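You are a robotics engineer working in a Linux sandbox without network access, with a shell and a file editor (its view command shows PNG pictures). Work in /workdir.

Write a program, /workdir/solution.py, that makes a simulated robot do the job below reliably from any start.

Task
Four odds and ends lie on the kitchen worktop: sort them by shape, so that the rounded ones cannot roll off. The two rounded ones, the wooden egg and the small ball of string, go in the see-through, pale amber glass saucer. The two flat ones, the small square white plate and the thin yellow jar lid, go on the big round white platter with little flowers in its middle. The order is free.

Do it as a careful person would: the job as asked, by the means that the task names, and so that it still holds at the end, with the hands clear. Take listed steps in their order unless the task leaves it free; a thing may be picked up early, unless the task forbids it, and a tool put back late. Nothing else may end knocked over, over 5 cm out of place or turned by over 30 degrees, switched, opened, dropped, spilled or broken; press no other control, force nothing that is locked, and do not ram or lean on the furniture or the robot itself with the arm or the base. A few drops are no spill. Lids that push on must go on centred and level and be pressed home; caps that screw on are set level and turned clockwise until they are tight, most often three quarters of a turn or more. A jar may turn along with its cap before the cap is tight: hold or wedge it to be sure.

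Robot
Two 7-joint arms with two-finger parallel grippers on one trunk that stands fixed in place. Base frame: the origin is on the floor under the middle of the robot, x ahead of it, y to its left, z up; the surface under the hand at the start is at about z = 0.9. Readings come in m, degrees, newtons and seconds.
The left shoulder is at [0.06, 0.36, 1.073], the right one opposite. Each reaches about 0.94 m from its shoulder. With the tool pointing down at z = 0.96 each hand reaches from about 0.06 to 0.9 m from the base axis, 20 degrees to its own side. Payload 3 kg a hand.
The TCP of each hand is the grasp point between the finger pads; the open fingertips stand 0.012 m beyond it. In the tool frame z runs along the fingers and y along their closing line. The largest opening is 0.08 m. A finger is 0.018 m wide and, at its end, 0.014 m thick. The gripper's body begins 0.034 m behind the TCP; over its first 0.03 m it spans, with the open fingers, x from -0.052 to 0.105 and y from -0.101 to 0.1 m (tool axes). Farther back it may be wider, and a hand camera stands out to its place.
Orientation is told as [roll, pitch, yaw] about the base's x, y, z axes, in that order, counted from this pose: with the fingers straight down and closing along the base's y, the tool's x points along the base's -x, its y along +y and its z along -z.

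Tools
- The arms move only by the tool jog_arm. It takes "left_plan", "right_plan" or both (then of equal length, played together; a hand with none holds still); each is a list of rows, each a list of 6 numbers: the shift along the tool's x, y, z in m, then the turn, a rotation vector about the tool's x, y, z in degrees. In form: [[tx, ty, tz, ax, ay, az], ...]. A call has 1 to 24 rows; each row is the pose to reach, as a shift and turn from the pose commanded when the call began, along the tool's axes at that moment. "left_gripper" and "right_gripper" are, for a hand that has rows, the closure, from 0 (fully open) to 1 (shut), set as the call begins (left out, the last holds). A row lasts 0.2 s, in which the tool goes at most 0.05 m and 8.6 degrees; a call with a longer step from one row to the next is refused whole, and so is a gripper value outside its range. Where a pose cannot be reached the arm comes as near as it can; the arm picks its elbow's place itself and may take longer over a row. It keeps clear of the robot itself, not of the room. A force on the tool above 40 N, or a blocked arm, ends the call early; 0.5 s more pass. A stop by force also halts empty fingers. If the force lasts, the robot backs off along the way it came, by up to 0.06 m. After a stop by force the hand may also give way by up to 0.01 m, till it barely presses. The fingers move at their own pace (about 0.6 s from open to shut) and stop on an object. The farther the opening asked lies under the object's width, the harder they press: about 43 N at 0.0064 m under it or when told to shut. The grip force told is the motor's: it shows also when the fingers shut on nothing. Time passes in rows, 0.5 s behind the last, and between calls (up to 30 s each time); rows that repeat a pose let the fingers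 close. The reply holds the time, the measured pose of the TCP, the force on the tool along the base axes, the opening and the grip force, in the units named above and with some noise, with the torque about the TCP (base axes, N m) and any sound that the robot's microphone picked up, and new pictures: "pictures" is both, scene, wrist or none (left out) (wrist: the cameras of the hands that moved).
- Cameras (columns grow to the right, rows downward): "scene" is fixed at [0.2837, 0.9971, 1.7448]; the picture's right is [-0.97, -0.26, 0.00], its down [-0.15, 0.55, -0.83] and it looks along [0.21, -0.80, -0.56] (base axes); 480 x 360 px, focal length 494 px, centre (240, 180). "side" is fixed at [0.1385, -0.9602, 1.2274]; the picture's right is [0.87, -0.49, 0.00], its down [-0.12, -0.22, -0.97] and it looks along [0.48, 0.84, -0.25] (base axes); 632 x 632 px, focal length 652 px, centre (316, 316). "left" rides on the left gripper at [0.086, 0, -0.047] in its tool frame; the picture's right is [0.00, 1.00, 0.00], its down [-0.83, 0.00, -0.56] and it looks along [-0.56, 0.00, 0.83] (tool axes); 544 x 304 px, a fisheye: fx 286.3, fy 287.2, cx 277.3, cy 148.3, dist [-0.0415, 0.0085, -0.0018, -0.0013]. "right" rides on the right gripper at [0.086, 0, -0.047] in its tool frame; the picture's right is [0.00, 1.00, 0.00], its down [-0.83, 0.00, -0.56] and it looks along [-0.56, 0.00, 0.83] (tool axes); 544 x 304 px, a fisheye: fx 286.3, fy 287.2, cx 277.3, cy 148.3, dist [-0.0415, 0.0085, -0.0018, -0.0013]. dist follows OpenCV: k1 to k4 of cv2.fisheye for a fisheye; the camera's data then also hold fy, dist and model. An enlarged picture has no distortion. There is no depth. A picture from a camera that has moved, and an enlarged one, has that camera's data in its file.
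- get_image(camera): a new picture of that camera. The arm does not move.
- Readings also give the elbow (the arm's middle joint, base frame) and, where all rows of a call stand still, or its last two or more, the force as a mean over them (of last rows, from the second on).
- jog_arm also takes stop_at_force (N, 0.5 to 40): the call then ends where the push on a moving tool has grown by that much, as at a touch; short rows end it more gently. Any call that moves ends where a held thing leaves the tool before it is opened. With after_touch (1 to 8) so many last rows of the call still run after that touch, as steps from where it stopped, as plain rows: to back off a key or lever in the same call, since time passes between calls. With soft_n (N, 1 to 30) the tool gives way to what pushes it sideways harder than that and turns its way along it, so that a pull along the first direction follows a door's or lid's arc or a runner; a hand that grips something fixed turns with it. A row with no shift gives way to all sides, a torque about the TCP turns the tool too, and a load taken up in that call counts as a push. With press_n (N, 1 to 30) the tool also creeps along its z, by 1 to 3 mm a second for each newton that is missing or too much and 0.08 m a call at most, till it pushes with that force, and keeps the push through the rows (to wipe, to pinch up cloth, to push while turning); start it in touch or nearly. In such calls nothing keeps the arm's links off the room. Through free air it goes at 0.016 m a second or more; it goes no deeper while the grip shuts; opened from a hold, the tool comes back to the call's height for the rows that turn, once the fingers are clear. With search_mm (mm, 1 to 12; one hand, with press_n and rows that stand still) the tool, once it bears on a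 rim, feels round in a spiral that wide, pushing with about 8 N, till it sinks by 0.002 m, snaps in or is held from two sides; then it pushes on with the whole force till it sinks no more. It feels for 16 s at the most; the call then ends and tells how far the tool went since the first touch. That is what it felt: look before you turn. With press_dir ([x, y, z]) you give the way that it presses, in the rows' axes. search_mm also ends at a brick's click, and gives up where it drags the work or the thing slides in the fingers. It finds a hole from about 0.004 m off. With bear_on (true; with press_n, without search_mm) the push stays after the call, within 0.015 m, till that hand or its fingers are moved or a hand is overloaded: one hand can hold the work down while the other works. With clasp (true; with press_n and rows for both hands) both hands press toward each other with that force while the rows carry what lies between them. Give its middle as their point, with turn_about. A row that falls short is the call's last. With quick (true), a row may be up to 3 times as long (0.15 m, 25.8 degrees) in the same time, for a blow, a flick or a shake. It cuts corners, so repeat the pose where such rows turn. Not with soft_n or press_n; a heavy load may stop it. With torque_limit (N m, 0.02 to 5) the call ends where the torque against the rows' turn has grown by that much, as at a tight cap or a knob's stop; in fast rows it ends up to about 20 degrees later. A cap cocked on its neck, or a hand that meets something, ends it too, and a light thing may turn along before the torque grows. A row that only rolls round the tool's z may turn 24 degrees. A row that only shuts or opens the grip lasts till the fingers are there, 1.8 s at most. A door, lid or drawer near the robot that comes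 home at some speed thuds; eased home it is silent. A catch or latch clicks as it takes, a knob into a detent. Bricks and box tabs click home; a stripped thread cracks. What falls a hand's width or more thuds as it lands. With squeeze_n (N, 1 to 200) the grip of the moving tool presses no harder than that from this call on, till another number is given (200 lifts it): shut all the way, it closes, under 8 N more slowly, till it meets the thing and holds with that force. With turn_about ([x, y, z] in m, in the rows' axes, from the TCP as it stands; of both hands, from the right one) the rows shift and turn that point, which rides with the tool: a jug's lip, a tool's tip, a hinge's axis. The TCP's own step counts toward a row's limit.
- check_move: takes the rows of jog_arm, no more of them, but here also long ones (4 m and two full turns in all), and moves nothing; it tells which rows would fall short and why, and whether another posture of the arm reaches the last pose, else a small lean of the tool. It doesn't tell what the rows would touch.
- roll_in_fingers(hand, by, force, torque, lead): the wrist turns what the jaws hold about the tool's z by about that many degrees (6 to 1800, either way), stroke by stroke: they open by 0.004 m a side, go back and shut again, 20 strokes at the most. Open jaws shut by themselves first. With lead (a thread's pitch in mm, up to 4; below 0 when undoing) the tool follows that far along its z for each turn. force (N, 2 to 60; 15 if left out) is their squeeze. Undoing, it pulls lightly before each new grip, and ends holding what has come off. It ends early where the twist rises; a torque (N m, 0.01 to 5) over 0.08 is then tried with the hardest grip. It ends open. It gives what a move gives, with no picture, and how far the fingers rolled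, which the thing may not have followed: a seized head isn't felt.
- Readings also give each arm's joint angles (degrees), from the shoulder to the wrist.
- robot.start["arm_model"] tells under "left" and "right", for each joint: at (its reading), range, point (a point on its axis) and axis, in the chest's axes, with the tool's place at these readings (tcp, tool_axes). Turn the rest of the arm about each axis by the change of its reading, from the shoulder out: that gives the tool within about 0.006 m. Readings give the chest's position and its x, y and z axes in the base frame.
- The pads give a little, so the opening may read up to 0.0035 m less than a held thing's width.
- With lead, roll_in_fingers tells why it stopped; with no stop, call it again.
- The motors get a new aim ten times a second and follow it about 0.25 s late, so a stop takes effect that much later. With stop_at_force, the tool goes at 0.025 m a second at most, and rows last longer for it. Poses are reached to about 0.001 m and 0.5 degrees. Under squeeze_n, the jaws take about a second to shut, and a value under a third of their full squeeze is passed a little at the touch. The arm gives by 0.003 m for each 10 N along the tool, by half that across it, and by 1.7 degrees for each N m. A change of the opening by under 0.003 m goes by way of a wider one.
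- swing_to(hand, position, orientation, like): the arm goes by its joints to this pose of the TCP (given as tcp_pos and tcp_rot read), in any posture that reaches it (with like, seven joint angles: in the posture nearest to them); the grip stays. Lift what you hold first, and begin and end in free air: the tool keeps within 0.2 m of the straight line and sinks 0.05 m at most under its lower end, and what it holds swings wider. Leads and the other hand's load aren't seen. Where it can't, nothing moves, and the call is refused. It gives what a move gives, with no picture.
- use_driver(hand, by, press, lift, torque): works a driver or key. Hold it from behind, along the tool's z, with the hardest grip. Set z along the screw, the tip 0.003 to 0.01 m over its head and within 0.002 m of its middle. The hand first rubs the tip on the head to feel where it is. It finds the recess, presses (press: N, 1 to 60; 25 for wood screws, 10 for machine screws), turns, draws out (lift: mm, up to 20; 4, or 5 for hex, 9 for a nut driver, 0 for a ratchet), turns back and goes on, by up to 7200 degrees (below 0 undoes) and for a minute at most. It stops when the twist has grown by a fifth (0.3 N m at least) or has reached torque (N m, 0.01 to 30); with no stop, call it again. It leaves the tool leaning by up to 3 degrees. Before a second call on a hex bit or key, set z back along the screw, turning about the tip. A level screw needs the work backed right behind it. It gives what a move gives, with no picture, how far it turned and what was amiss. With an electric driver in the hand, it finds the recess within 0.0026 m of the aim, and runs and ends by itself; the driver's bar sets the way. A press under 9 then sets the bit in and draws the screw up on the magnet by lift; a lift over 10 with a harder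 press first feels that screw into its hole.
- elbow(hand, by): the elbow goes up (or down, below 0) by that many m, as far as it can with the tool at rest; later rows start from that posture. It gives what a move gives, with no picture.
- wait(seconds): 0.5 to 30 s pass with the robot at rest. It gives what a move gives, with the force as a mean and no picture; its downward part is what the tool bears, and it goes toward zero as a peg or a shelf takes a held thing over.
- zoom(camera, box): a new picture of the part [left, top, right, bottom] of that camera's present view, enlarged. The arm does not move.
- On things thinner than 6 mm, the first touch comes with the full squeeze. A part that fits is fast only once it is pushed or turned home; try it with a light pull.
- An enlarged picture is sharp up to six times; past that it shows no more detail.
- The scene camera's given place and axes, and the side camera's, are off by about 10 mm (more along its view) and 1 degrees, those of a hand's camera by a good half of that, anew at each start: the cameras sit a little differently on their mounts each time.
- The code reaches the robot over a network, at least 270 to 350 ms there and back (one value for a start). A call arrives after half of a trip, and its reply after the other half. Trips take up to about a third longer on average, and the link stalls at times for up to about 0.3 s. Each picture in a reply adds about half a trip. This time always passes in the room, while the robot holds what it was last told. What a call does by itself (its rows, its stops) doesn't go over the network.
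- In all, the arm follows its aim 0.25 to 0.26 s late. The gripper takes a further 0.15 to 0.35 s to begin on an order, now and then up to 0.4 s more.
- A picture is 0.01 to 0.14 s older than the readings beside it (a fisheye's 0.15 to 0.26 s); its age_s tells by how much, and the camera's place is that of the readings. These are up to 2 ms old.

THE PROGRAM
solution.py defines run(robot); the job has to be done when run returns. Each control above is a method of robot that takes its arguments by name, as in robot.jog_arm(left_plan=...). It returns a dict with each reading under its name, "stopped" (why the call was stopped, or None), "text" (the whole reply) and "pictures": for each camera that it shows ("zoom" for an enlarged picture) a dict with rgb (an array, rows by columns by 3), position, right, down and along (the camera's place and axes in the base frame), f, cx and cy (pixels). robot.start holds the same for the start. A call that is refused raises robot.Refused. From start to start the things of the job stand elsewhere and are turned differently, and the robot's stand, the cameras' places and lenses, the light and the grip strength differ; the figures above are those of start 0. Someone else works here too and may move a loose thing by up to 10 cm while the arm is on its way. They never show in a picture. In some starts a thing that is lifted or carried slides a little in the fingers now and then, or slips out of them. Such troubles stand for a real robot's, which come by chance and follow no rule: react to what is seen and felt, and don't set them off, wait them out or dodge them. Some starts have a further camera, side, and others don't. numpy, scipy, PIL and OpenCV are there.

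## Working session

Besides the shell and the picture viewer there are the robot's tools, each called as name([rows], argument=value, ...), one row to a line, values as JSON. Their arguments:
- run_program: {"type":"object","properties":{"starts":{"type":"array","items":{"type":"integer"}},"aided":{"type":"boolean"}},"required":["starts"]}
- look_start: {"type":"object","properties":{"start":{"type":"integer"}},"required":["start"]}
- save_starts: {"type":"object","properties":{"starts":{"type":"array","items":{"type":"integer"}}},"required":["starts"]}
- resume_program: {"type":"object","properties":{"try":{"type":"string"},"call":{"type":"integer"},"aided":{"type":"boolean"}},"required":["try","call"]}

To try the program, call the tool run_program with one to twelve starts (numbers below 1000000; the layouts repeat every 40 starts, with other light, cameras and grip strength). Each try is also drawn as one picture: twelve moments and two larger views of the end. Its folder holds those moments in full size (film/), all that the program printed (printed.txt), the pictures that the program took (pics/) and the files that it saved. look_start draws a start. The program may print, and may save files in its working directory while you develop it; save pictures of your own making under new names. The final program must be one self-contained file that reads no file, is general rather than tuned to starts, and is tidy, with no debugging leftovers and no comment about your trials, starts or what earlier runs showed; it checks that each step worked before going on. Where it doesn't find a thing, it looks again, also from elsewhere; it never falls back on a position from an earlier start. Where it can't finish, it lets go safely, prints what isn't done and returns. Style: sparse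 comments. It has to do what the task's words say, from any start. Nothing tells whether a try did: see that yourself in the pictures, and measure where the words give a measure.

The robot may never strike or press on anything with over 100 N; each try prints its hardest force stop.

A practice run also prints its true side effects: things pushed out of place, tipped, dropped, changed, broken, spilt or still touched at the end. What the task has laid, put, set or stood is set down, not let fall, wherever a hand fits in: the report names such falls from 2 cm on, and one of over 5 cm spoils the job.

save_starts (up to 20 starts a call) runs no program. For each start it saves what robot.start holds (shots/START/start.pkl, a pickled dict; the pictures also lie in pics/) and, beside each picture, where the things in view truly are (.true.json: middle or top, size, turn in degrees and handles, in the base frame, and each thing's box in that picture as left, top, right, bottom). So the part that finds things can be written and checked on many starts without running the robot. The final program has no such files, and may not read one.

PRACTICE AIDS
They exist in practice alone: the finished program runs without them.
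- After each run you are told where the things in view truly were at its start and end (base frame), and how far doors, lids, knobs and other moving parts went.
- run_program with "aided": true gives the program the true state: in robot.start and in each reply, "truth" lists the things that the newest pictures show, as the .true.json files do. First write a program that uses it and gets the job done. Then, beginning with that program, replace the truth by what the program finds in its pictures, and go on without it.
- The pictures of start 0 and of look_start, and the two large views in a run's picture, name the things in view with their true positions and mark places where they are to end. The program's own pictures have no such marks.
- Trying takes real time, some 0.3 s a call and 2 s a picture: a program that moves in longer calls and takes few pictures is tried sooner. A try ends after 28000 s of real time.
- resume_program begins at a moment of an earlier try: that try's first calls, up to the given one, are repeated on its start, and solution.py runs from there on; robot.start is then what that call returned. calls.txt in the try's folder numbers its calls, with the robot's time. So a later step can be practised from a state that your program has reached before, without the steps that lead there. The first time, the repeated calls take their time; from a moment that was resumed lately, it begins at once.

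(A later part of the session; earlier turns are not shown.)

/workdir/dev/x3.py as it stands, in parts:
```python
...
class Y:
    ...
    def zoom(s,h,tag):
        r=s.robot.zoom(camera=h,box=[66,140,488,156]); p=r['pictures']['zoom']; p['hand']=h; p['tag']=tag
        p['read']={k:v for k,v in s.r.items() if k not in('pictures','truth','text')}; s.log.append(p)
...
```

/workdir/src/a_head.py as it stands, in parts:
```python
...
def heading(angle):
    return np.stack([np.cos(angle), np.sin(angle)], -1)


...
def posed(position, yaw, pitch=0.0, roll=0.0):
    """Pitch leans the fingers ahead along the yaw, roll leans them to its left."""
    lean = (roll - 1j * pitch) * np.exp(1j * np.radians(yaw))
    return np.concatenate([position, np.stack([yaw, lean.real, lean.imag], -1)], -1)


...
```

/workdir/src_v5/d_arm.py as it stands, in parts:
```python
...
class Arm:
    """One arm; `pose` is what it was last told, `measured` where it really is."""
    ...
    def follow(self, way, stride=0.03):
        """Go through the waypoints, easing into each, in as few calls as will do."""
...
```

```bash
cd /workdir; cat src/e_job.py
```

```text
# ---------------------------------------------------------------------------------- planning

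def tilted(holds, spot):
    """Hand poses, given from the foot of a level thing, for the thing as it lies at the spot."""
    axis = np.cross(UP, thing_axes(spot)[2])
    tilt = axis / np.sinc(np.arcsin(np.linalg.norm(axis)) / np.pi)
    positions = spot[:3] + Rotation.from_rotvec(tilt).apply(holds[..., :3])
    return np.concatenate([positions, holds[..., 3:] + np.degrees(np.roll(tilt, 1))], -1)


@dataclass
class Grasp:
    kind: Kind
    spot: np.ndarray
    hold: np.ndarray
    gap: float

    @property
    def pose(self):
        return tilted(self.hold, self.spot)

    @property
    def release_gap(self):
        return self.gap if self.kind in FLAT else self.gap - 0.008

    def carried(self, rests, turns, lean_shares):
        """Hand poses and spots once the thing is turned by `turns` degrees and put at `rests`."""
        spin = np.exp(1j * np.radians(turns))
        aside, lean = complex(*self.hold[:2]) * spin, complex(*self.hold[4:]) * spin * lean_shares
        positions = rests[:, :3] + np.c_[aside.real, aside.imag, np.full(len(rests), self.hold[2])]
        return (np.c_[positions, self.hold[3] + turns, lean.real, lean.imag],
                np.c_[rests[:, :3], self.spot[3] + np.radians(turns), rests[:, 4:]])


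def grasps(space, kind, spot, may_lean):
    """The ways to take a thing from above, best first; the square plate is pinched by its rim."""
    bearing, turn = space.arm.bearing(spot), np.degrees(spot[3])
    step = {PLATE: 90, LID: 15}.get(kind, 7.5)
    yaws = (turn if len(kind.turns) > 1 else bearing) + np.arange(-450, 450, step)
    pitches = np.arange(-48, 49, 6) if may_lean else 0
    rolls = 0 if kind in FLAT else np.arange(-24, 25, 8)
    lifts = {EGG: (-0.0045, 0.001, 0.008), BALL: (0.002, 0.008)}.get(kind, 0.002)
    yaw, pitch, roll, height, offset = grid(yaws[abs(yaws - bearing) < 210], pitches, rolls, lifts,
                                            (0.0475, -0.0475) if kind is PLATE else 0.0)
    costs = abs(yaw - bearing) / 70 + abs(pitch) / 12 + abs(roll) / 4 + 400 * height
    across = heading(np.radians(yaw + 90))
    if kind in FLAT:
        lean = np.radians(abs(pitch))
        height += kind.floor_height + FINGERTIP * np.cos(lean) + 0.0095 * np.sin(lean)
        gaps = np.full(len(yaw), 0.026 if kind is PLATE else FULL_GAP)
        costs += 5 * abs(across @ spot[4:]) * (kind is LID)
    else:
        askew = np.radians(yaw - turn) * (kind is EGG)
        height += kind.height / 2
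        gaps = np.minimum(2 * extent(kind, askew + np.pi / 2) + 0.02, FULL_GAP)
        costs += 4 * abs(np.sin(2 * askew)) + 3 * np.sin(askew) ** 2
    holds = posed(np.c_[offset[:, None] * across, height], yaw, pitch, roll)
    poses = tilted(holds, spot)
    for blocked in space.room.blocked_grasps:
        alike = (rotation(poses)[..., 1] @ rotation(blocked)[:, 1]) ** 20
        costs += 15 * alike * (apart(poses, blocked) < 0.02)
    best = space.approachable(poses, costs, gaps, -0.002)
    return (Grasp(kind, spot, holds[i], gaps[i]) for i in best)


def upright_grasp(space, kind, spot):
    return next(grasps(space, kind, spot, may_lean=False), None)


def settings(space, grasp, rests, place_costs):
    """(hand pose, spot) for the ways to set a grasped thing down at the rests, best first."""
    lean = np.linalg.norm(grasp.hold[4:])
    shares = 1 if grasp.kind in FLAT or not lean else (1, 0.6, 0.2)
    index, turns, shares = grid(np.arange(len(rests)), np.arange(-330, 331, 15), shares)
    poses, spots = grasp.carried(rests[index], turns, shares)
    twists = poses[:, 3] - space.arm.bearing(spots)
    costs = (place_costs(index, spots) + abs(turns) / 60 + abs(twists) / 120
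             + (1 - shares) * lean / (3 if grasp.kind is BALL else 8))
    best = space.approachable(poses, costs, grasp.release_gap, 0.001)
    return ((poses[i], spots[i]) for i in best)


def dish_settings(room, space, grasp):
    """On the dish's flat floor, clear of its other thing, or out of that thing's way."""
    kind, dish, partner = grasp.kind, GOALS[grasp.kind], PARTNERS[grasp.kind]
    centre, shoulder = room.spots[dish], space.arm.shoulder

    def place_costs(_, spots):
        rim = reach(kind, spots, centre)
        costs = 300 * np.maximum(0, rim.max(1) - dish.floor_radius - 0.004)
        if room.holds(dish, partner):
            gap = gap_between(kind, spots, partner, room.spots[partner])
            costs += 400 * np.maximum(0, 0.012 - gap) + 15 * apart(spots, centre)
            costs[gap < 0] = np.inf
        else:
            costs += 250 * np.maximum(-0.005, rim.min(1))
            for place in (shoulder, room.spots.get(partner, shoulder)):
                costs += np.maximum(0, unit((spots - centre)[:, :2]) @ unit(place[:2] - centre[:2]))
        return np.where(rim.max(1) < dish.radius - 0.012, costs, np.inf)

    radii, angles = grid(np.linspace(0.2, 0.9, 8) * dish.floor_radius, ALL_ROUND[::3])
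    places = centre[:2] + radii[:, None] * heading(angles)
    return settings(space, grasp, room.rests(kind, places), place_costs)


def free_settings(room, space, grasp, users):
    """On bare worktop near the thing, well inside its edges and within the users' reach."""
    size = extent(grasp.kind, ALL_ROUND).max()
    places, inside = room.worktop(bare=True)
    rests = room.rests(grasp.kind, places)
    footprints = cKDTree(space.points[:, :2], balanced_tree=False)
    around = footprints.query(places, distance_upper_bound=0.2)[0]
    usable = (rests[:, 2] == room.level) & (inside > size + 0.02) & (around > size + 0.012)
    for arm in users:
        usable &= abs(apart(places, arm.shoulder) - 0.555) < 0.205
    costs = (100 * np.maximum(0, size + 0.045 - around) + 100 * np.maximum(0, size + 0.05 - inside)
             + 6 * apart(places, grasp.spot))
    best = np.flatnonzero(usable)[np.argsort(costs[usable])]
    best = best[np.sort(thinned(rests[best, :3], 0.02))][:40]
    return settings(space, grasp, rests[best], lambda index, _: costs[best][index])


# ----------------------------------------------------------------------------------- the job

class Job:
    def __init__(self, robot):
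        self.arms = [Arm(robot, side) for side in HANDS]
        self.room = Room()
        self.setbacks = Counter()
        self.tracked, self.current, self.confirmed = set(), set(), set()
        self.scouted = np.zeros((0, 2))

    # Moving

    def space(self, arm, *ignored, ample=WORKING_ROOM):
        return Space(arm, self.room, self.room.obstacles(arm.held, *ignored), ample)

    def travel(self, space, goal, onward=()):
        """Go to the goal if there is a clear way; tell whether there was."""
        way = space.route(goal, onward)
        if way:
            space.arm.follow(way, stride=0.016 if space.arm.held else 0.03)
        return bool(way)

    def park(self, arm):
        spaces = (self.space(arm, ample=ample) for ample in (LOOKING_ROOM, WORKING_ROOM))
        if not arm.parked and not any(self.travel(space, arm.home) for space in spaces):
            raise Setback(f"the {arm.side} arm has no clear way back")

    def make_room(self, arm):
        for other in self.arms:
            if other is not arm:
                self.park(other)

    # Looking

    def scan(self, arm, base):
        """Take a stereo pair from here and from `base` further along the closing line."""
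        first = arm.view()
        arm.follow([shifted(arm.pose, base * rotation(arm.pose)[:, 1])])
        views = [first, arm.view()]
        limbs = np.vstack([other.limbs() for other in self.arms if other is not arm])
        self.room.add(arm.mount.stereo(views), limbs)
        return views

    def scan_from(self, space, pose, base):
        arm, side = space.arm, base / 2 * rotation(pose)[:, 1]
        ends = np.array([shifted(pose, -side), shifted(pose, side)])
        if arm.leeway(ends).min() > -1 and space.clearance(ends, arm.gap).min() > 0.5 * space.ample:
            self.make_room(arm)
            if self.travel(space, ends[0], ends[1:]):
                return self.scan(arm, base)
        return []

    def overview(self, arm, radius, bearing, yaw, pitch):
        """Scan from high up; angles count toward the other arm."""
        place = arm.shoulder[:2] + radius * heading(np.radians(bearing * arm.mirror))
        pose = posed(np.r_[place, self.room.level + 0.28], yaw * arm.mirror, pitch)
        return self.scan_from(self.space(arm, ample=LOOKING_ROOM), pose, 0.07)

    def survey(self):
        """Map the worktop from above and note where each thing seems to be."""
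        for arm in self.arms:
            self.scan(arm, -0.06 * arm.mirror)
        for arm in self.arms:
            self.overview(arm, 0.41, 38, 38, 10)
            self.overview(arm, 0.41, 4, 4, -5)
        self.guess()
        for arm in sorted(self.arms, key=lambda a: apart(a.shoulder, self.middle())):
            missing = any(kind not in self.room.spots for kind in (*DISHES, *GOALS))
            if missing and self.overview(arm, 0.33, 0, -60, 0):
                self.guess()

    def guess(self):
        for kind in (*DISHES, *GOALS):
            if kind not in self.room.spots:
                for value, spot in self.sightings(kind, self.room.views(), self.reachable())[:1]:
                    if value > kind.sure:
                        self.room.note(kind, spot)

    def middle(self):
        return np.mean([spot[:2] for spot in self.room.spots.values()] or [(0.6, 0.0)], 0)

    def reachable(self):
        places = self.room.worktop()[0]
        return places[np.min([apart(places, arm.shoulder) for arm in self.arms], 0) < 0.95]

    def look(self, target, size, angle, rise=0.0):
        """A close stereo pair of a place `rise` above the worktop, from `angle` degrees aside."""
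        swing, back, height, pitch = grid((0, 20, -20, 40, -40, 65, -65),
                                          (-0.03, 0, 0.04, 0.08, 0.12, 0.17, 0.23),
                                          (0.12, 0.15, 0.2), (0, 12, 24))
        slant = np.degrees(np.arctan2(back + 0.086, height - rise + 0.047))
        behind_fingers = np.maximum(0, slant - pitch - 40)
        costs = (abs(swing - angle) / 20 + (abs(slant - max(18, 220 * size)) + behind_fingers) / 6
                 + pitch / 12 + 25 * abs(height - rise - min(0.11 + 0.6 * size, 0.2)))
        arms = sorted(self.arms, key=lambda a: apart(target, a.shoulder) + 0.1 * a.parked)
        for arm in arms:
            yaw, space = arm.bearing(target) + swing, self.space(arm, ample=LOOKING_ROOM)
            places = target[:2] - back[:, None] * heading(np.radians(yaw))
            poses = posed(np.c_[places, self.room.level + height], yaw, pitch)
            for i in islice(space.ranked(poses, costs, arm.gap, 0.045), 8):
                views = self.scan_from(space, poses[i], 0.05)
                if views:
                    return views
        return []

    def scout(self, kind):
        """Look closely at tall clutter beside a thing's way; from afar its smooth parts are lost."""
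        way = np.linspace(self.room.spots[kind], self.room.spots[GOALS[kind]], 20)[:, :2]
        for angle in (0, 40, -40):
            points = self.room.clutter()
            places = points[points[:, 2] > self.room.level + TALL, :2]
            distances = cKDTree(way).query(places)[0]
            distances[cKDTree(self.scouted).query(places)[0] < 0.1] = np.inf
            if distances.min(initial=np.inf) < 0.19:
                self.scouted = np.r_[self.scouted, [places[distances.argmin()]]]
                self.look(self.scouted[-1], 0.12, angle, rise=0.08)

    def sightings(self, kind, views, places):
        """(likeness, spot) pairs, best first, but none where the other rounded thing is tracked."""
        tracked = {thing: self.room.spots[thing] for thing in self.tracked}
        taken = tracked.get(PARTNERS[kind] if kind in ROUNDED else None, (np.inf, np.inf))
        rests = self.room.rests(kind, places[apart(places, taken) > 0.03])
        found = detect(kind, rests, views, 12 if kind in ROUNDED else 6, tracked.get(kind))
        return [(value, spot) for value, spot in found if apart(spot, taken) > 0.03]

    def recognise(self, kind, views, near, radius, allowance=0.0):
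        """The thing's spot in the views, on the worktop and within the radius, or None."""
        places = disc(near, radius, 0.003)
        off_worktop = cKDTree(np.vstack([self.reachable(), near[:2]])).query(places)[0] > 0.01
        found = self.sightings(kind, views, places[~off_worktop])
        return next((spot for value, spot in found if value > kind.sure - allowance), None)

    def track(self, kind, spot):
        """Note where a thing surely is; what lay in a dish has gone along with it."""
        shift = (spot - self.room.spots.get(kind, spot)) * [1, 1, 0, 0, 0, 0]
        if np.linalg.norm(shift) > 0.008:
            for thing in GOALS:
                if GOALS[thing] is kind and self.room.holds(kind, thing):
                    self.room.note(thing, self.room.spots[thing] + shift)
        self.room.note(kind, spot)
        self.tracked.add(kind)

    def find(self, kind):
        """Look where a thing most likely is, until a close look bears out a sure sighting."""
        known, places = self.room.spots.get(kind), self.reachable()
        if known is None:
            middle, clues = self.middle(), self.sightings(kind, self.room.views(), places)
        else:
            middle, clues = known, [(0.85, known)]
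        clues += [(kind.sure - 0.2, place) for place in places[thinned(places, 0.13)]]
        visited = np.zeros((0, 2))

        def promise(clue):
            value, place = clue
            visits = (apart(visited, place) < (0.04 if value > kind.sure else 0.1)).sum()
            return value - 0.25 * (apart(place, middle) + visits)

        for attempt in range(14):
            value, target = max(clues, key=promise)
            angle = (0, 40, -40)[(attempt + self.setbacks[kind]) % 3]
            views = self.look(target, kind.radius, angle)
            spot = self.recognise(kind, views, target, 0.13)
            if spot is not None and value > kind.sure and apart(spot, target) < 0.05:
                self.track(kind, spot)
                return views
            places, visited = self.reachable(), np.r_[visited, [target[:2]]]
            clues += self.sightings(kind, views, places[apart(places, target) < 0.35])[:3]
        raise Setback(f"the {kind.name} is nowhere to be seen")

    def inspect(self, dish):
        """Look at a dish and confirm which of its things lie in it."""
        things = [kind for kind in GOALS if GOALS[kind] is dish]
        self.confirmed -= set(things)
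        views = self.find(dish)
        for kind in things:
            if self.room.holds(dish, kind):
                spot = self.recognise(kind, views, self.room.spots[dish], dish.radius + 0.03)
                if spot is not None and apart(spot, self.room.spots[kind]) < 0.05:
                    self.track(kind, spot)
                    self.confirm(kind)
        self.current.add(dish)

    def confirm(self, kind):
        """A thing is in its place if it lies within its dish's rim, and not on its partner."""
        dish, partner, spots = GOALS[kind], PARTNERS[kind], self.room.spots
        overlap = 0.004 if kind in FLAT else 0.012
        stacked = (partner in self.confirmed
                   and gap_between(kind, spots[kind], partner, spots[partner]) < -overlap)
        if self.room.holds(dish, kind) and not stacked:
            self.confirmed.add(kind)

    # Choosing

    def destinations(self, space, grasp, helper):
        if not helper:
            return dish_settings(self.room, space, grasp)
        theirs = self.space(helper, grasp.kind)
        options = islice(free_settings(self.room, space, grasp, (space.arm, helper)), 200)
        return ((pose, spot) for pose, spot in options if upright_grasp(theirs, grasp.kind, spot))

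    def plans(self, kind):
        """(arm, grasp, helper); with a helper, the arm only brings the thing within its reach."""
        spot, dish = self.room.spots[kind], self.room.spots[GOALS[kind]]
        near, far = sorted(self.arms, key=lambda a: apart(dish, a.shoulder))
        direct = sorted(self.arms, key=lambda a: apart([spot, dish], a.shoulder).max())
        for may_lean in (False, True) if kind in FLAT else (True,):
            for arm, helper in [(arm, None) for arm in direct] + [(far, near)]:
                if helper and upright_grasp(self.space(helper, kind), kind, spot):
                    continue
                space = self.space(arm, kind)
                for grasp in islice(grasps(space, kind, spot, may_lean), 10):
                    if next(self.destinations(space, grasp, helper), None):
                        yield arm, grasp, helper

    # Handling

    def check_hold(self, arm):
        low, high = {PLATE: (0.0015, 0.014), LID: (0.068, 0.0795)}.get(arm.held, (0.030, 0.064))
        if not low < arm.gap < high:
            raise Setback(f"the {arm.held.name} is not in the fingers")

    def pick(self, arm, grasp):
        """From above the thing: look once more, go down round it, grip and lift."""
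        kind, axes = grasp.kind, rotation(grasp.pose)
        spot = self.recognise(kind, [arm.view()], grasp.spot, 0.06)
        if spot is None or apart(spot, grasp.spot) > 0.009:
            raise Setback(f"the {kind.name} is no longer where it was")
        across = axes[:, 1] * [1, 1, 0]
        grasp.spot = shifted(grasp.spot, across * (across @ (spot - grasp.spot)[:3]))
        self.current.clear()
        if not (self.straddle if kind in FLAT else self.descend)(arm, grasp):
            self.room.blocked_grasps.append(grasp.pose)
            arm.follow([backed(grasp.pose, APPROACH)], stride=0.01)
            raise Setback(f"the hand met something on its way down to the {kind.name}")
        arm.grip(0)
        arm.held, arm.load = kind, (surface(kind, grasp.spot) - grasp.pose[:3]) @ axes
        self.check_hold(arm)
        rise = max(self.room.level + CARRY - grasp.spot[2], 0.034)
        arm.nudge(rise * axes[:, 2] / axes[2, 2])
        self.check_hold(arm)

    @staticmethod
    def descend(arm, grasp):
        """Feel down along the fingers; tell whether they got round the thing."""
        arm.settle(backed(grasp.pose, APPROACH)[:3], 0.002)
        arm.feel(grasp.pose[:3] - arm.measured[:3], creep=0.008)
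        return (grasp.pose - arm.measured)[:3] @ rotation(grasp.pose)[:, 2] < 0.006

    @staticmethod
    def straddle(arm, grasp):
        """Feel down to what a flat thing lies on; a finger that lands on the thing moves aside."""
        goal, across, up = grasp.pose[:3], rotation(grasp.pose)[:, 1], thing_axes(grasp.spot)[2]
        for aside in (0.0, 0.0013, -0.0013, 0.0026, -0.0026, 0.004, -0.004):
            arm.settle(goal + aside * across + 0.016 * up, 0.0006 if grasp.kind is LID else 0.002)
            arm.feel(up * ((goal - arm.measured[:3]) @ up - 0.007))
            if (arm.measured[:3] - goal) @ up < 0.0045:
                arm.nudge(0.001 * up)
                return True
            arm.nudge(0.005 * up)
        return False

    def hover(self, space, options):
        """Carry the thing over the first of the settings that has a clear way."""
        for pose, spot in islice(options, 12):
            above = shifted(pose, UP * (self.room.level + CARRY - spot[2]))
            if self.travel(space, above, [pose]):
                self.check_hold(space.arm)
                return pose, spot
        raise Setback(f"there is no clear way to set the {space.arm.held.name} down")

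    def dish_stayed(self, arm, dish):
        """Look at the dish past the held thing; if it has been moved, note that."""
        before = self.room.spots[dish]
        spot = self.recognise(dish, [arm.view(WIDE_BOX)], before, 0.12, allowance=0.1)
        if spot is None:
            self.tracked.discard(dish)
            raise Setback(f"the {dish.name} is no longer where it was")
        if apart(spot, before) < 0.02:
            return True
        self.track(dish, spot)
        return False

    def set_down(self, arm, grasp, pose, spot):
        arm.settle(np.r_[pose[:2], arm.measured[2]], 0.002)
        arm.feel(UP * (pose[2] - 0.01 - arm.measured[2]))
        self.check_hold(arm)
        if arm.measured[2] > pose[2] + 0.02:
            raise Setback(f"something is in the way under the {grasp.kind.name}")
        self.track(grasp.kind, spot)
        self.release(arm, grasp.release_gap)

    def release(self, arm, gap):
        arm.held = arm.load = None
        arm.grip(gap)
        arm.follow([backed(arm.pose, APPROACH)], stride=0.01)

    def let_go(self, arm, grasp):
        """After a setback: set down what is still held, and get the open hand clear."""
        if arm.held:
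            arm.grip(0)
        if arm.held and arm.gap > 0.0015:
            try:
                arm.nudge(UP * max(0.0, grasp.pose[2] + CARRY - arm.pose[2]))
                space = self.space(arm)
                options = free_settings(self.room, space, grasp, [arm])
                self.set_down(arm, grasp, *self.hover(space, options))
                return
            except Setback:
                if arm.held and arm.gap > 0.0015:
                    arm.feel(UP * (grasp.pose[2] - 0.01 - arm.measured[2]))
        if arm.held:
            below = arm.in_base_frame(arm.load.mean(0))
            self.room.note(arm.held, self.room.rests(arm.held, below[None, :2])[0])
        arm.held = arm.load = None
        if arm.pose[2] < grasp.pose[2] + APPROACH / 2:
            self.release(arm, grasp.gap)

    def transfer(self, kind):
        """Take a thing to its dish or, if no arm can do that alone, to where the other arm can."""
        dish = GOALS[kind]
        self.find(kind)
        self.confirm(kind)
        if kind in self.confirmed:
            return
        self.scout(kind)
        for arm, grasp, helper in islice(self.plans(kind), 10):
            self.make_room(arm)
            if abs(arm.gap - grasp.gap) > 0.002:
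                arm.grip(grasp.gap)
            if self.travel(self.space(arm), backed(grasp.pose, APPROACH), [grasp.pose]):
                break
        else:
            raise Setback(f"there is no way to take the {kind.name}")
        try:
            self.pick(arm, grasp)
            for _ in range(3):
                space = self.space(arm)
                pose, spot = self.hover(space, self.destinations(space, grasp, helper))
                if helper or self.dish_stayed(arm, dish):
                    break
            self.set_down(arm, grasp, pose, spot)
        except Setback:
            self.tracked.discard(kind)
            self.let_go(arm, grasp)
            raise
        if not helper:
            self.inspect(dish)
            if kind not in self.confirmed:
                raise Setback(f"the {kind.name} is not seen in its place")

    def attempt(self, step, *arguments):
        try:
            step(*arguments)
        except Setback as trouble:
            print(f"Setback: {trouble}.")
            return False
        return True

    def next_up(self):
        """The thing to move or the dish to look at next; after two setbacks others go first."""
        left = [kind for kind, dish in GOALS.items() if kind not in self.confirmed
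                and self.setbacks[kind] < 6 and self.setbacks[dish] < 3]
        if left:
            kind = min(left, key=lambda thing: self.setbacks[thing] // 2)
            return kind if GOALS[kind] in self.tracked else GOALS[kind]
        return next((d for d in DISHES if d not in self.current and self.setbacks[d] < 3), None)

    def work(self):
        self.attempt(self.survey)
        for kind in islice(iter(self.next_up, None), 40):
            if not self.attempt(self.inspect if kind in DISHES else self.transfer, kind):
                self.setbacks[kind] += 1
        for arm in self.arms:
            self.attempt(self.park, arm)


def run(robot):
    job = Job(robot)
    job.work()
    for kind, dish in GOALS.items():
        if kind in job.confirmed:
            print(f"Done: the {kind.name} lies in its place, the {dish.name}.")
        else:
            print(f"NOT done: the {kind.name} is not seen in its place, the {dish.name}.")
```

```bash
cd /workdir; ls runs | tail -30; ls runs/014* | head -60; cat dev/sum.sh; cat dev/t_slip.py; cat dev/debug.py
```

```text
009_start35
010_start11
010_start37
011_start40
011_start48
011_start50
011_start53
011_start56
011_start62
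011_start64
011_start72
012_start112
012_start41
012_start42
012_start45
012_start46
012_start49
012_start50
012_start75
013_start112
013_start50
013_start72
014_start112
014_start41
014_start45
014_start49
014_start51
014_start53
014_start72
014_start90
runs/014_start112:
calls.txt
film
film.png
log.pkl
pics
printed.txt
solution.py
trace.txt

runs/014_start41:
calls.txt
film
film.png
log.pkl
pics
printed.txt
solution.py
trace.txt

runs/014_start45:
calls.txt
film
film.png
log.pkl
pics
printed.txt
solution.py
trace.txt

runs/014_start49:
calls.txt
film
film.png
log.pkl
pics
printed.txt
solution.py
trace.txt

runs/014_start51:
calls.txt
film
film.png
log.pkl
pics
printed.txt
solution.py
trace.txt

runs/014_start53:
calls.txt
film
film.png
log.pkl
pics
printed.txt
solution.py
trace.txt

#!/bin/sh
# short summary of runs: dev/sum.sh 011
for d in runs/$1_start*; do echo "== $d $(tail -1 $d/trace.txt)"; grep -E "SETBACK|Traceback|REFUSED|EXTRA" $d/trace.txt | cut -c1-150; 
grep -E "^pick|^set_down" $d/trace.txt | tr -d '[],' | awk '{if ($NF<0.012 || $(NF-1)<0.003) print}' | cut -c1-130
grep "detect" $d/trace.txt | sed 's/ tint \[[^]]*\]//' | awk '/^  detect/{n++} n<=6{printf "%s ", $2; for(i=3;i<=NF;i++) if ($i ~ /\]$/) {printf "%s ", $(i+1); break}} END{print "| detects", n}'
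done
import glob,re,sys,ast
for f in sorted(sum((glob.glob(f'runs/{p}_*/trace.txt') for p in sys.argv[1:]),[])):
    L=open(f).read().split('\n'); out=[]
    for i,l in enumerate(L):
        if l.startswith('pick'):
            kind=re.search(r'(plate|lid|egg|ball)',l).group(1); gaps=[]; res='-'; z0=None; t0=None
            pz=float(re.search(r'\[[^\]]*, ([\d.]+)\]',l).group(1))
            for j in range(i+1,len(L)):
                m=L[j]
                g=re.match(r'   #\d+ t([\d.]+) \w n(\d+) (\[.*?\]) (\[.*?\]) gap ([\d.-]+) ([\d.-]+)',m)
                if m.startswith('set_down'): sz=float(re.search(r'\[[^\]]*, ([\d.]+)\]',m).group(1))
                if g:
                    z=ast.literal_eval(g.group(3))[2]
                    if "'gripper': 1.0" in m and z0 is None: z0=z; t0=float(g.group(1)); F=g.group(6)
                    if z0: gaps.append(float(g.group(5))*1000)
                    if z0 and ('left the tool' in m or gaps[-1]<1): res=f'SLIP(z{(z-z0)*1000:.0f})'; break
                    if z0 and 'TOUCH' in m: res=f'dz{((z-sz)-(z0-pz))*1000:+.1f}'; gaps.pop(); break
                if m.startswith(('inspect','transfer')): break
            if z0:
                gg=[x for x in gaps if x>1] or [0]
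                out.append(f"{kind} {res} g{gg[0]:.1f}"+(f">{gg[-1]:.1f}" if abs(gg[-1]-gg[0])>0.5 else ''))
    print(f[5:-10],'F',F,' | '.join(out))

# ---- development wrapper
import pickle as _pk, time as _time, traceback as _tb
_LOG=[]; _TXT=[]; _STATES=[]
def _say(*a):
    _TXT.append(' '.join(str(x) for x in a))
_r=lambda a,n=3:np.round(np.asarray(a,float),n).tolist()
_JOB=[None]; _SPY=[None]
def _truth(kind):
    N={EGG:'darning egg',BALL:'small ball of kitchen string',LID:'spare jar lid',PLATE:'pulp tray',SAUCER:'amber glass saucer',PLATTER:'floral cake platter'}
    return _TRUE.get(N[kind])
_TRUE={}
class _Spy:
    def __init__(s,robot): s._r=robot; s.start=robot.start; s.Refused=robot.Refused; s.n=0; s.t=0; s._see(robot.start)
    def _see(s,r):
        for t in r.get('truth',[]) or []: _TRUE[t['name']]=t
    def __getattr__(s,name):
        f=getattr(s._r,name)
        def g(**k):
            s.n+=1
            try: r=f(**k)
            except s.Refused as e: _say('REFUSED',name,str(e)[:200]); raise
            s._see(r); s.t=r.get('t',s.t)
            if name=='check_move' and 'short' in r['text']: _say('  check:',r['text'][:170])
            if name=='jog_arm':
                h='left' if 'left_plan' in k else 'right'
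                o={a[-7:]:round(b,2) for a,b in k.items() if 'plan' not in a and a!='squeeze_n'}
                extra=[l for l in r['text'].split('\n') if not l.startswith(('left_','right_','chest','t:','left joints','right joints','stopped in','stops so far'))]
                st=(r['stopped'] or '')
                if 'as much as was asked' in st: st=st[11:17]+' TOUCH'
                _say(f"   #{s.n} t{s.t} {h[0]} n{len(k[h+'_plan'])}",r[h+'_tcp_pos'],r[h+'_tcp_rot'],'gap',r[h+'_finger_gap'],r[h+'_grasp_force'],'F',r[h+'_contact_force'],o or '',st[:200])
                if extra: _say('  EXTRA',s.n,extra)
            return r
        return g
_view0=Arm.view
def _view(self,box=NORMAL_BOX):
    v=_view0(self,box); v.id=len(_LOG)
    _LOG.append(dict(png=cv2.imencode('.png',v.rgb)[1],f=v.f,middle=v.middle,axes=v.given_axes,origin=v.given_origin,open=np.packbits(v.open),hand=self.side,call=self.robot.n,truth=dict(_TRUE),shift=self.mount.shift,turn=self.mount.turn))
    return v
Arm.view=_view
_DET=[]
_detect0=detect
def detect(kind,feet,views,count=6,known=None):
    t=_time.process_time(); found=_detect0(kind,feet,views,count,known); T=_truth(kind)
    uniq=[]
    for v,s in found:
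        if all(apart(s,u)>0.01 for _,u in uniq): uniq.append((v,s))
    _DET.append(dict(kind=kind.name,views=[v.id for v in views],centre=feet.mean(0),radius=apart(feet,feet.mean(0)).max(),found=uniq,truth=T,known=known,level=_JOB[0].room.level,spots={k.name:s for k,s in _JOB[0].room.spots.items()},mounts=[(v.mount.shift,v.mount.turn) for v in views]))
    e='' if T is None or not uniq else f"err {_r((uniq[0][1][:2]-T['centre'][:2])*1000,0)}"
    _say(f"  detect {kind.name.split()[-1]}{'' if known is None else '*'} v{[v.id for v in views]}",' | '.join(f"{v:.2f} {_r(s[:2])}" for v,s in uniq[:2]),'tint',_r(tint(kind,uniq[0][1],views)[1:],2) if uniq else '',e,f'{_time.process_time()-t:.1f}s')
    return found
def _state(tag):
    j=_JOB[0]
    _STATES.append(dict(tag=tag,call=_SPY[0].n,raised=np.float32(j.room.raised),level=j.room.level,history=[(k.name,s) for k,s in j.room.history],poses=[a.pose for a in j.arms],gaps=[a.gap for a in j.arms]))
def _wrap(cls,name,fmt):
    f=getattr(cls,name)
    def g(self,*a,**k):
        _say(name,f'@{_SPY[0].n} t{_SPY[0].t}',fmt(self,*a,**k))
        try: return f(self,*a,**k)
        except Setback as e:
            if not getattr(e,'said',0):
                _say('SETBACK',e); e.said=1
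                if len(_STATES)<8: _state(str(e))
            raise
    setattr(cls,name,g)
_wrap(Job,'transfer',lambda s,k:k.name+f' level {s.room.level:.4f} '+' '.join(f"{a.side[0]}{_r(a.mount.shift*1000,1)}" for a in s.arms))
_wrap(Job,'inspect',lambda s,k:k.name)
_wrap(Job,'pick',lambda s,a,g:f"{a.side} {g.kind.name} {_r(g.pose[:3])} {_r(g.pose[3:],0)} gap {g.gap:.3f} clear {_r(s.space(a,g.kind).clearance(g.pose[None],g.gap)[0])}")
_wrap(Job,'set_down',lambda s,a,g,p,sp:f"{_r(p[:3])} {_r(p[3:],0)} spot {_r(sp)} clear {_r(s.space(a).clearance(p[None],g.release_gap)[0])}")
_look0=Job.look
def _look(self,target,size,angle,rise=0.0):
    v=_look0(self,target,size,angle,rise)
    if rise or not v: _say('  scout' if rise else '  nolook',_r(target[:2]),[x.id for x in v],[_r(a.pose,2) for a in self.arms if not a.parked])
    return v
Job.look=_look
_wrap(Job,'let_go',lambda s,*a:'')
_init0=Job.__init__
def _init(self,robot): _init0(self,robot); _JOB[0]=self
Job.__init__=_init
_run0=run
def run(robot):
    spy=_SPY[0]=_Spy(robot); t=_time.process_time()
    try: _run0(spy)
    except Exception: _say(_tb.format_exc()); print(_tb.format_exc()[-700:])
    j=_JOB[0]
    _say('END cpu',round(_time.process_time()-t),'views',len(_LOG),'calls',spy.n,'t',spy.t)
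    open('trace.txt','w').write('\n'.join(_TXT)+'\n')
    _pk.dump(dict(views=_LOG,det=_DET,states=_STATES,raised=np.float32(j.room.raised),clutter=np.float32(j.room.clutter()),level=j.room.level,mounts={a.side:(a.mount.shift,a.mount.turn) for a in j.arms}),open('log.pkl','wb'))
```

```bash
cd /workdir; python3 dev/t_slip.py 009 010 011 012 013 014; cat runs/014_start41/printed.txt; grep -v "^   #" runs/014_start41/trace.txt | sed 's/ tint \[[^]]*\]//' | cut -c1-150 | tail -50; cat shots/1/pics/*left*.true.json | head -80
```

```text
009_start1 F 20.8 plate dz-0.1 g4.2 | lid dz-0.1 g76.8 | egg dz+0.1 g41.4 | ball dz-0.1 g38.5
009_start10 F 22.8 plate dz+0.0 g4.4 | lid dz+0.1 g76.6 | lid dz-0.1 g76.9 | egg dz+0.2 g41.1 | ball dz+1.2 g39.4>38.8
009_start11 F 20.8 plate SLIP(z47) g4.1 | plate dz+1.8 g4.3 | lid SLIP(z45) g76.7>66.7 | lid dz+2.8 g76.4 | egg dz+0.0 g41.0 | ball dz-0.2 g38.9
009_start24 F 21.1 plate dz+0.1 g4.1 | ball dz-0.1 g38.4 | egg dz-0.1 g41.6 | lid dz-0.1 g76.5
009_start32 F 23.1 plate dz-0.1 g4.1 | lid dz+0.1 g76.3 | lid dz+0.1 g76.4 | egg dz-0.1 g41.4 | ball dz+0.3 g38.7
009_start35 F 21.1 plate dz+0.4 g3.9 | lid dz-0.3 g76.1 | lid dz+7.0 g76.5 | egg dz-0.3 g42.0 | ball dz+0.0 g38.9
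010_start11 F 21.4 plate dz+0.0 g4.3 | lid dz+10.1 g76.9 | lid dz-0.1 g76.2 | egg dz-0.3 g40.4 | ball dz-0.6 g38.8
010_start37 F 22.6 plate dz+0.3 g4.1 | lid dz+0.5 g76.5 | egg dz+0.1 g41.0 | ball SLIP(z46) g38.7 | ball dz+0.1 g38.5
011_start40 F 26.6 plate SLIP(z0) g0.0 | plate dz-0.1 g3.9 | lid dz-0.1 g76.6 | lid dz+5.2 g76.6 | egg dz+0.8 g41.1 | ball dz-0.2 g38.6
011_start48 F 22.4 plate dz+0.0 g4.0 | lid dz-0.1 g76.5 | lid dz-0.1 g76.5 | egg dz+0.1 g41.2 | ball dz-0.2 g38.6
011_start53 F 26.8 plate SLIP(z47) g4.0 | lid dz+0.0 g76.4 | lid dz-0.2 g76.6 | lid dz+0.6 g76.5 | egg SLIP(z46) g40.9 | egg dz-0.2 g42.7 | ball dz-0.2 g38.7
011_start56 F 25.6 plate dz+0.2 g4.1 | lid dz+0.1 g76.9 | lid dz-0.2 g76.7 | egg dz-0.0 g41.1 | ball dz+0.0 g38.8
011_start62 F 21.7 plate dz+0.4 g4.3 | lid dz+0.1 g76.8 | egg dz-0.1 g40.1 | ball dz+0.2 g39.0
011_start64 F 24.4 plate dz+0.0 g4.0 | lid dz+0.1 g76.4 | egg dz-0.2 g41.2 | ball dz-0.1 g38.5
011_start72 F 22.7 plate dz+0.0 g4.0 | lid dz+4.3 g76.2 | lid dz+0.1 g76.7 | egg dz+0.7 g41.2 | ball dz+1.8 g38.8>37.5
012_start112 F 24.9 plate SLIP(z0) g0.0 | plate dz-0.1 g4.0 | lid dz+0.0 g76.5 | lid dz-1.3 g76.4 | egg dz+0.3 g41.5 | ball dz-0.0 g38.6
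012_start41 F 30.7 plate dz-0.2 g4.0 | lid dz-0.5 g76.4 | egg SLIP(z46) g41.1 | egg dz-0.1 g40.8 | ball dz+0.2 g38.5
012_start42 F 24.0 plate dz+0.1 g4.0 | lid SLIP(z46) g76.3 | lid dz-1.0 g76.4 | lid dz+0.4 g76.7 | egg dz+0.0 g41.1 | ball dz+5.4 g38.5>37.9
012_start45 F 26.0 plate dz-0.3 g4.2 | lid dz-0.1 g76.6 | egg SLIP(z46) g41.4 | egg SLIP(z48) g39.5 | ball dz+0.1 g38.8>38.3 | egg SLIP(z48) g42.5
012_start46 F 21.0 plate dz+0.0 g3.8 | lid dz-0.1 g76.7 | egg dz-0.2 g41.3 | ball dz-0.5 g38.7
012_start49 F 28.5 plate dz-0.2 g3.8 | lid dz+0.1 g76.6 | lid dz+3.6 g76.5>75.7 | egg SLIP(z46) g41.0 | ball dz+6.7 g38.5 | egg dz+0.1 g41.4
012_start50 F 25.6 plate dz-0.1 g4.0 | lid dz+0.3 g76.6 | lid dz+0.1 g77.0 | egg dz-0.2 g41.0 | ball dz+3.7 g38.0
012_start75 F 25.8 plate dz-0.3 g4.1 | lid dz+0.0 g76.2 | lid dz+0.4 g76.4 | egg dz+1.6 g41.8 | ball dz+0.0 g38.5
013_start112 F 25.8 
013_start50 F 25.8 
013_start72 F 25.8 
014_start112 F 26.0 plate dz-1.2 g3.8 | lid dz+0.2 g76.2 | lid dz-0.4 g76.4 | egg dz-0.1 g41.1 | ball dz-0.1 g38.9
014_start41 F 30.7 plate SLIP(z47) g4.0 | lid dz+0.6 g76.1 | egg SLIP(z45) g41.2 | egg dz+0.0 g52.0>52.7 | ball dz+0.6 g38.6>37.9
014_start45 F 25.6 plate dz+0.0 g3.8 | lid dz+3.5 g76.5 | lid SLIP(z47) g76.2>52.7 | egg SLIP(z45) g41.0>1.1 | egg dz+0.2 g41.0 | ball dz+0.1 g38.2 | lid dz+7.5 g76.7>75.8
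014_start49 F 29.4 plate dz+0.0 g3.6 | lid dz+0.0 g76.2 | lid dz+0.0 g76.5 | egg dz+0.2 g41.1 | ball dz+0.8 g38.4
014_start51 F 27.0 plate dz-0.3 g4.0 | lid dz-0.2 g76.8 | lid dz-0.3 g76.7 | egg dz+0.1 g40.4 | ball dz-0.2 g38.6
014_start53 F 27.4 plate dz+1.1 g3.9 | lid SLIP(z12) g76.3 | lid dz+2.3 g76.3 | egg dz-0.1 g41.0 | ball dz-0.1 g38.7
014_start72 F 22.8 plate dz+0.0 g4.0 | lid dz+0.2 g76.4 | lid dz+6.6 g76.7 | egg dz+0.2 g41.2 | ball SLIP(z42) g38.6 | ball dz+0.1 g38.5
014_start90 F 21.7 plate dz+0.0 g4.1 | lid dz-0.2 g76.7 | egg dz-0.3 g41.3 | ball dz+0.4 g38.6
Setback: the left arm did not get through: stopped in row 16 (left hand): the held thing left the tool; the commanded pose is now the measured one.
Setback: the left arm did not get through: stopped in row 10 (left hand): the held thing left the tool; the commanded pose is now the measured one.
Done: the square plate lies in its place, the platter.
Done: the yellow lid lies in its place, the platter.
Done: the wooden egg lies in its place, the glass saucer.
Done: the ball of string lies in its place, the glass saucer.
  detect plate v[21, 22] 0.75 [0.798, 0.147] | 0.31 [0.894, 0.168] err [0.0, -4.0] 1.5s
transfer @69 t142.5 yellow lid level 0.9003 l[-1.9, -3.8, 0.6] r[2.4, 1.2, 6.3]
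  detect lid v[23, 24] 0.87 [0.314, 0.637] | -0.06 [0.443, 0.683] err [-1.0, -1.0] 0.5s
  scout [0.608, 0.519] [25, 26] [[0.59, 0.54, 1.1, 36.16, 14.16, -19.38]]
  scout [0.544, 0.595] [27, 28] [[0.53, 0.61, 1.1, 45.97, 17.26, -16.68]]
pick @87 t178.9 left yellow lid [0.314, 0.637, 0.914] [18.0, 0.0, 0.0] gap 0.080 clear [0.025, 0.025]
  detect lid* v[29] 0.94 [0.314, 0.637] | 0.05 [0.34, 0.609] err [-1.0, -1.0] 0.2s
  detect platter* v[30] 0.71 [0.801, 0.19] err [1.0, -4.0] 0.2s
set_down @98 t204.4 [0.799, 0.251, 0.92] [93.0, 0.0, 0.0] spot [0.799, 0.251, 0.906, 1.309, 0.0, 0.0] clear [0.015, 0.019]
inspect @101 t212.9 platter
  detect platter* v[31, 32] 0.98 [0.798, 0.195] err [-2.0, 1.0] 0.4s
  detect plate* v[31, 32] 0.99 [0.798, 0.152] | 0.51 [0.829, 0.032] err [0.0, 1.0] 2.3s
  detect lid* v[31, 32] 1.01 [0.796, 0.253] | 0.14 [0.804, 0.152] err [-3.0, -0.0] 0.2s
inspect @107 t222.7 glass saucer
  detect saucer v[33, 34] 0.70 [0.38, 0.466] err [-2.0, -1.0] 0.3s
transfer @112 t234.2 wooden egg level 0.9000 l[-1.9, -3.6, 0.5] r[2.4, 1.2, 6.3]
  detect egg v[35, 36] 0.77 [0.449, 0.335] | 0.25 [0.561, 0.285] err [-1.0, -1.0] 1.4s
pick @120 t251.5 left wooden egg [0.449, 0.335, 0.915] [47.0, 0.0, 0.0] gap 0.061 clear [0.017, 0.025]
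  detect egg* v[37] 1.04 [0.449, 0.334] | 0.42 [0.427, 0.337] err [-1.0, -2.0] 0.6s
let_go @126 t264.9 
SETBACK the left arm did not get through: stopped in row 10 (left hand): the held thing left the tool; the commanded pose is now the measured one
transfer @127 t266.4 wooden egg level 0.8999 l[-1.9, -3.6, 0.5] r[2.4, 1.2, 6.3]
  detect egg v[38, 39] 0.72 [0.441, 0.364] | 0.29 [0.355, 0.37] err [1.0, -0.0] 1.9s
  detect egg v[38, 39] 0.72 [0.441, 0.364] | 0.34 [0.527, 0.554] err [1.0, -0.0] 2.0s
  detect egg v[40, 41] 0.72 [0.441, 0.365] | 0.27 [0.363, 0.362] err [1.0, 1.0] 1.7s
pick @140 t293.7 left wooden egg [0.441, 0.365, 0.916] [-48.0, 0.0, 0.0] gap 0.080 clear [0.025, 0.025]
  detect egg* v[42] 1.01 [0.44, 0.366] | 0.28 [0.484, 0.386] err [-0.0, 2.0] 0.6s
  detect saucer* v[43] 0.77 [0.38, 0.469] | 0.38 [0.512, 0.455] err [-2.0, 2.0] 0.2s
set_down @147 t306.7 [0.373, 0.473, 0.921] [-48.0, 0.0, 0.0] spot [0.373, 0.473, 0.905, 0.733, 0.0, 0.0] clear [0.004, 0.025]
inspect @150 t315.7 glass saucer
  detect saucer* v[44, 45] 0.90 [0.378, 0.465] | 0.14 [0.465, 0.473] err [-2.0, -1.0] 0.4s
  detect egg* v[44, 45] 0.86 [0.373, 0.479] | 0.27 [0.283, 0.44] err [-2.0, -3.0] 1.5s
transfer @155 t322.5 ball of string level 0.9001 l[-1.9, -3.6, 0.5] r[2.4, 1.2, 6.3]
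  detect string v[46, 47] 0.75 [0.744, 0.381] | 0.17 [0.714, 0.3] err [0.0, -2.0] 0.6s
  detect string v[46, 47] 0.71 [0.74, 0.383] | 0.24 [0.972, 0.346] err [-4.0, 0.0] 0.8s
  detect string v[48, 49] 0.77 [0.742, 0.381] | 0.11 [0.739, 0.516] err [-2.0, -2.0] 0.6s
  scout [0.905, 0.402] [50, 51] [[0.67, 0.42, 1.1, 2.84, 1.19, -23.97]]
pick @173 t358.3 left ball of string [0.742, 0.381, 0.923] [-51.0, 0.0, 0.0] gap 0.059 clear [0.025, 0.025]
  detect string* v[52] 0.93 [0.741, 0.384] | 0.28 [0.759, 0.352] err [-3.0, 1.0] 0.5s
  detect saucer* v[53] 0.74 [0.378, 0.467] | 0.21 [0.472, 0.546] err [-2.0, 1.0] 0.2s
set_down @181 t375.0 [0.402, 0.441, 0.928] [-51.0, 0.0, 0.0] spot [0.402, 0.441, 0.905, 0.0, 0.0, 0.0] clear [0.007, 0.025]
inspect @184 t383.6 glass saucer
  detect saucer* v[54, 55] 0.92 [0.378, 0.465] err [-2.0, -1.0] 0.4s
  detect egg* v[54, 55] 0.87 [0.374, 0.482] | 0.29 [0.281, 0.444] err [-1.0, 0.0] 1.5s
  detect string* v[54, 55] 0.83 [0.401, 0.438] | 0.24 [0.282, 0.442] err [-3.0, -1.0] 0.7s
inspect @189 t390.7 platter
  detect platter* v[56, 57] 0.98 [0.798, 0.195] err [-2.0, 1.0] 0.4s
  detect plate* v[56, 57] 1.00 [0.795, 0.153] | 0.49 [0.83, 0.032] err [-3.0, 2.0] 2.6s
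  detect lid* v[56, 57] 1.02 [0.796, 0.253] | 0.13 [0.806, 0.153] err [-3.0, -0.0] 0.4s
END cpu 106 views 58 calls 196 t 412.7
{"time_s": 0.0, "things": [{"name": "darning egg", "centre": [0.45, 0.336, 0.92], "size": [0.042, 0.06, 0.04], "yaw": 136.0, "tilt": 0, "foot_top_z": [0.9, 0.94], "box": [188, 106, 235, 148]}, {"name": "amber glass saucer", "centre": [0.382, 0.467, 0.911], "size": [0.158, 0.154, 0.021], "yaw": -52.0, "tilt": 0, "foot_top_z": [0.9, 0.921], "box": [254, -10, 410, 136]}, {"name": "small ball of kitchen string", "centre": [0.711, 0.428, 0.921], "size": [0.04, 0.04, 0.042], "yaw": -96.0, "tilt": 0, "foot_top_z": [0.9, 0.942], "box": [276, 247, 300, 275]}, {"name": "pulp tray", "centre": [0.573, 0.276, 0.905], "size": [0.1, 0.1, 0.01], "yaw": -135.0, "tilt": 0, "foot_top_z": [0.9, 0.91], "box": [143, 158, 231, 230]}, {"name": "floral cake platter", "centre": [0.8, 0.195, 0.911], "size": [0.3, 0.292, 0.022], "yaw": -135.0, "tilt": 0, "foot_top_z": [0.9, 0.922], "box": [103, 226, 246, 311]}, {"name": "spare jar lid", "centre": [0.315, 0.638, 0.905], "size": [0.078, 0.078, 0.011], "yaw": -170.0, "tilt": 0, "foot_top_z": [0.9, 0.911], "box": [435, -17, 505, 65]}, {"name": "murex shell", "centre": [0.596, 0.618, 0.963], "size": [0.202, 0.11, 0.109], "yaw": -73.0, "tilt": 0, "foot_top_z": [0.908, 1.017], "box": [358, 176, 488, 282]}, {"name": "washing machine programme dial", "centre": [0.35, 0.413, 0.772], "handles": [[0.345, 0.407, 0.772]], "moves": "turns", "axis": [0.71, 0.71, 0.0], "pivot": [0.356, 0.419, 0.772], "now": -0.0, "shut_open": [0.0, 210.0], "box": [270, 7, 281, 19]}, {"name": "washing machine temperature dial", "centre": [0.283, 0.48, 0.774], "handles": [[0.278, 0.475, 0.774]], "moves": "turns", "axis": [0.71, 0.71, 0.0], "pivot": [0.289, 0.486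, 0.774], "now": -0.0, "shut_open": [0.0, 210.0], "box": [318, -34, 337, -18]}, {"name": "wicker table mat", "centre": [0.59, 0.64, 0.904], "size": [0.204, 0.204, 0.008], "yaw": -135.0, "tilt": 0, "foot_top_z": [0.9, 0.908], "box": [357, 147, 479, 247]}, {"name": "dishwasher start button", "centre": [0.451, 0.318, 0.755], "handles": [[0.449, 0.316, 0.755]], "moves": "slides", "axis": [0.71, 0.71, 0.0], "now": -0.0, "shut_open": [0.0, 0.004]}, {"name": "dishwasher load dial", "centre": [0.487, 0.276, 0.768], "handles": [[0.481, 0.271, 0.768]], "moves": "turns", "axis": [0.71, 0.71, 0.0], "pivot": [0.493, 0.282, 0.768], "now": 0.0, "shut_open": [0.0, 90.0], "box": [187, 90, 206, 110]}, {"name": "washing machine spin dial", "centre": [0.23, 0.533, 0.774], "handles": [[0.225, 0.528, 0.774]], "moves": "turns", "axis": [0.71, 0.71, 0.0], "pivot": [0.236, 0.539, 0.774], "now": -0.0, "shut_open": [0.0, 90.0], "box": [353, -65, 376, -47]}]}
```

```bash
cd /workdir; grep -n "t2[45][0-9]\." runs/014_start41/trace.txt | cut -c1-170 | head -20; sed -n 115,150p runs/014_start41/calls.txt | cut -c1-160; ls runs/014_start41/pics | head -5; python3 - <<'E'
from PIL import Image
import glob
print({Image.open(f).size for f in glob.glob('/workdir/runs/014_start41/pics/*.png')})
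E
```

```text
91:   #116 t241.4 l n4 [0.4828, 0.358, 1.0187] [-0.2, -0.2, -3.7] gap 0.0799 0.0 F [-0.2, 0.5, -0.1]  
93:   #118 t247.6 l n3 [0.4828, 0.3578, 1.0189] [-0.2, -0.2, -3.7] gap 0.0609 0.0 F [-0.5, -0.1, 0.1] {'gripper': 0.24} 
94:   #120 t251.5 l n13 [0.4491, 0.3354, 0.9701] [0.0, 0.1, 46.9] gap 0.0609 0.2 F [0.2, -0.1, 0.8]  
95:pick @120 t251.5 left wooden egg [0.449, 0.335, 0.915] [47.0, 0.0, 0.0] gap 0.061 clear [0.017, 0.025]
97:   #122 t256.6 l n14 [0.4497, 0.3349, 0.9162] [0.0, 0.1, 46.9] gap 0.0609 0.1 F [0.6, 0.5, 1.0] {'t_force': 3.5} 
98:   #123 t258.9 l n3 [0.4495, 0.3349, 0.916] [0.0, 0.1, 46.9] gap 0.0412 30.8 F [-1.6, -0.1, 0.9] {'gripper': 1.0} 
115 239.6 s zoom
116 241.4 s jog_arm
117 241.8 s zoom
118 247.6 s jog_arm
119 248.1 s check_move
120 251.5 s jog_arm
121 252.0 s zoom
122 256.6 s jog_arm
123 258.9 s jog_arm
124 261.0 s jog_arm
125 262.2 s check_move
126 264.9 s jog_arm
127 266.4 s jog_arm
128 267.0 s check_move
129 268.8 s jog_arm
130 269.1 s zoom
131 271.0 s jog_arm
132 271.4 s zoom
133 276.8 s check_move
134 282.1 s jog_arm
135 282.4 s zoom
136 284.3 s jog_arm
137 284.6 s zoom
138 291.3 s jog_arm
139 291.8 s check_move
140 293.7 s jog_arm
141 294.1 s zoom
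142 298.7 s jog_arm
143 300.5 s jog_arm
144 302.5 s jog_arm
145 303.9 s check_move
146 306.7 s jog_arm
147 307.1 s zoom
148 311.4 s jog_arm
149 313.2 s jog_arm
150 315.7 s jog_arm
000_left.json
000_left.png
000_right.json
000_right.png
000_scene.json
{(544, 304), (480, 360), (544, 544), (632, 632)}
```

```bash
cd /workdir; cp solution.py dev/solution_v6_dev.py; cat src/a_head.py src/b_see.py src/c_room.py src/d_arm.py > solution.py; cat >> solution.py <<'E'

def fisheye_pixel(pic, point):
    local = np.array([np.dot(np.array(pic[k]), np.array(point) - pic["position"]) for k in ("right", "down", "along")])
    r = np.hypot(*local[:2]); th = np.arctan2(r, local[2])
    return 277.3 + 286.3 * th * local[0] / r, 148.3 + 287.2 * th * local[1] / r

def run(robot):
    import pickle
    start = dict(robot.start)
    arm = Arm.__new__(Arm)
    arm.robot, arm.side, arm.reading = robot, "left", robot.start
    arm.pose = arm.measured; arm.held = arm.load = None
    egg = np.array([0.45, 0.336, 0.92])
    out = []
    for yaw, back, h, pitch in ((47, 0, 0.055, 0), (47, 0.05, 0.06, 0), (47, 0.075, 0.07, 0), (137, 0.0, 0.055, 0), (-43, 0.0, 0.055, 0)):
        pos = egg + np.r_[-back * heading(np.radians(yaw)) * -1 * -1, h]
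        arm.follow([posed(pos, yaw, pitch)])
        pic = robot.get_image(camera="left")["pictures"]["left"]
        u, v = fisheye_pixel(pic, egg)
        for half in (90, 45):
            box = [int(np.clip(u - half, 0, 544)), int(np.clip(v - half, 0, 304)), int(np.clip(u + half, 0, 544)), int(np.clip(v + half, 0, 304))]
            z = robot.zoom(camera="left", box=box)["pictures"]["zoom"]
            print(box, z["rgb"].shape, z["f"])
            out.append(z)
    pickle.dump(out, open("z.pkl", "wb"))
E
```

```text
(no output)
```

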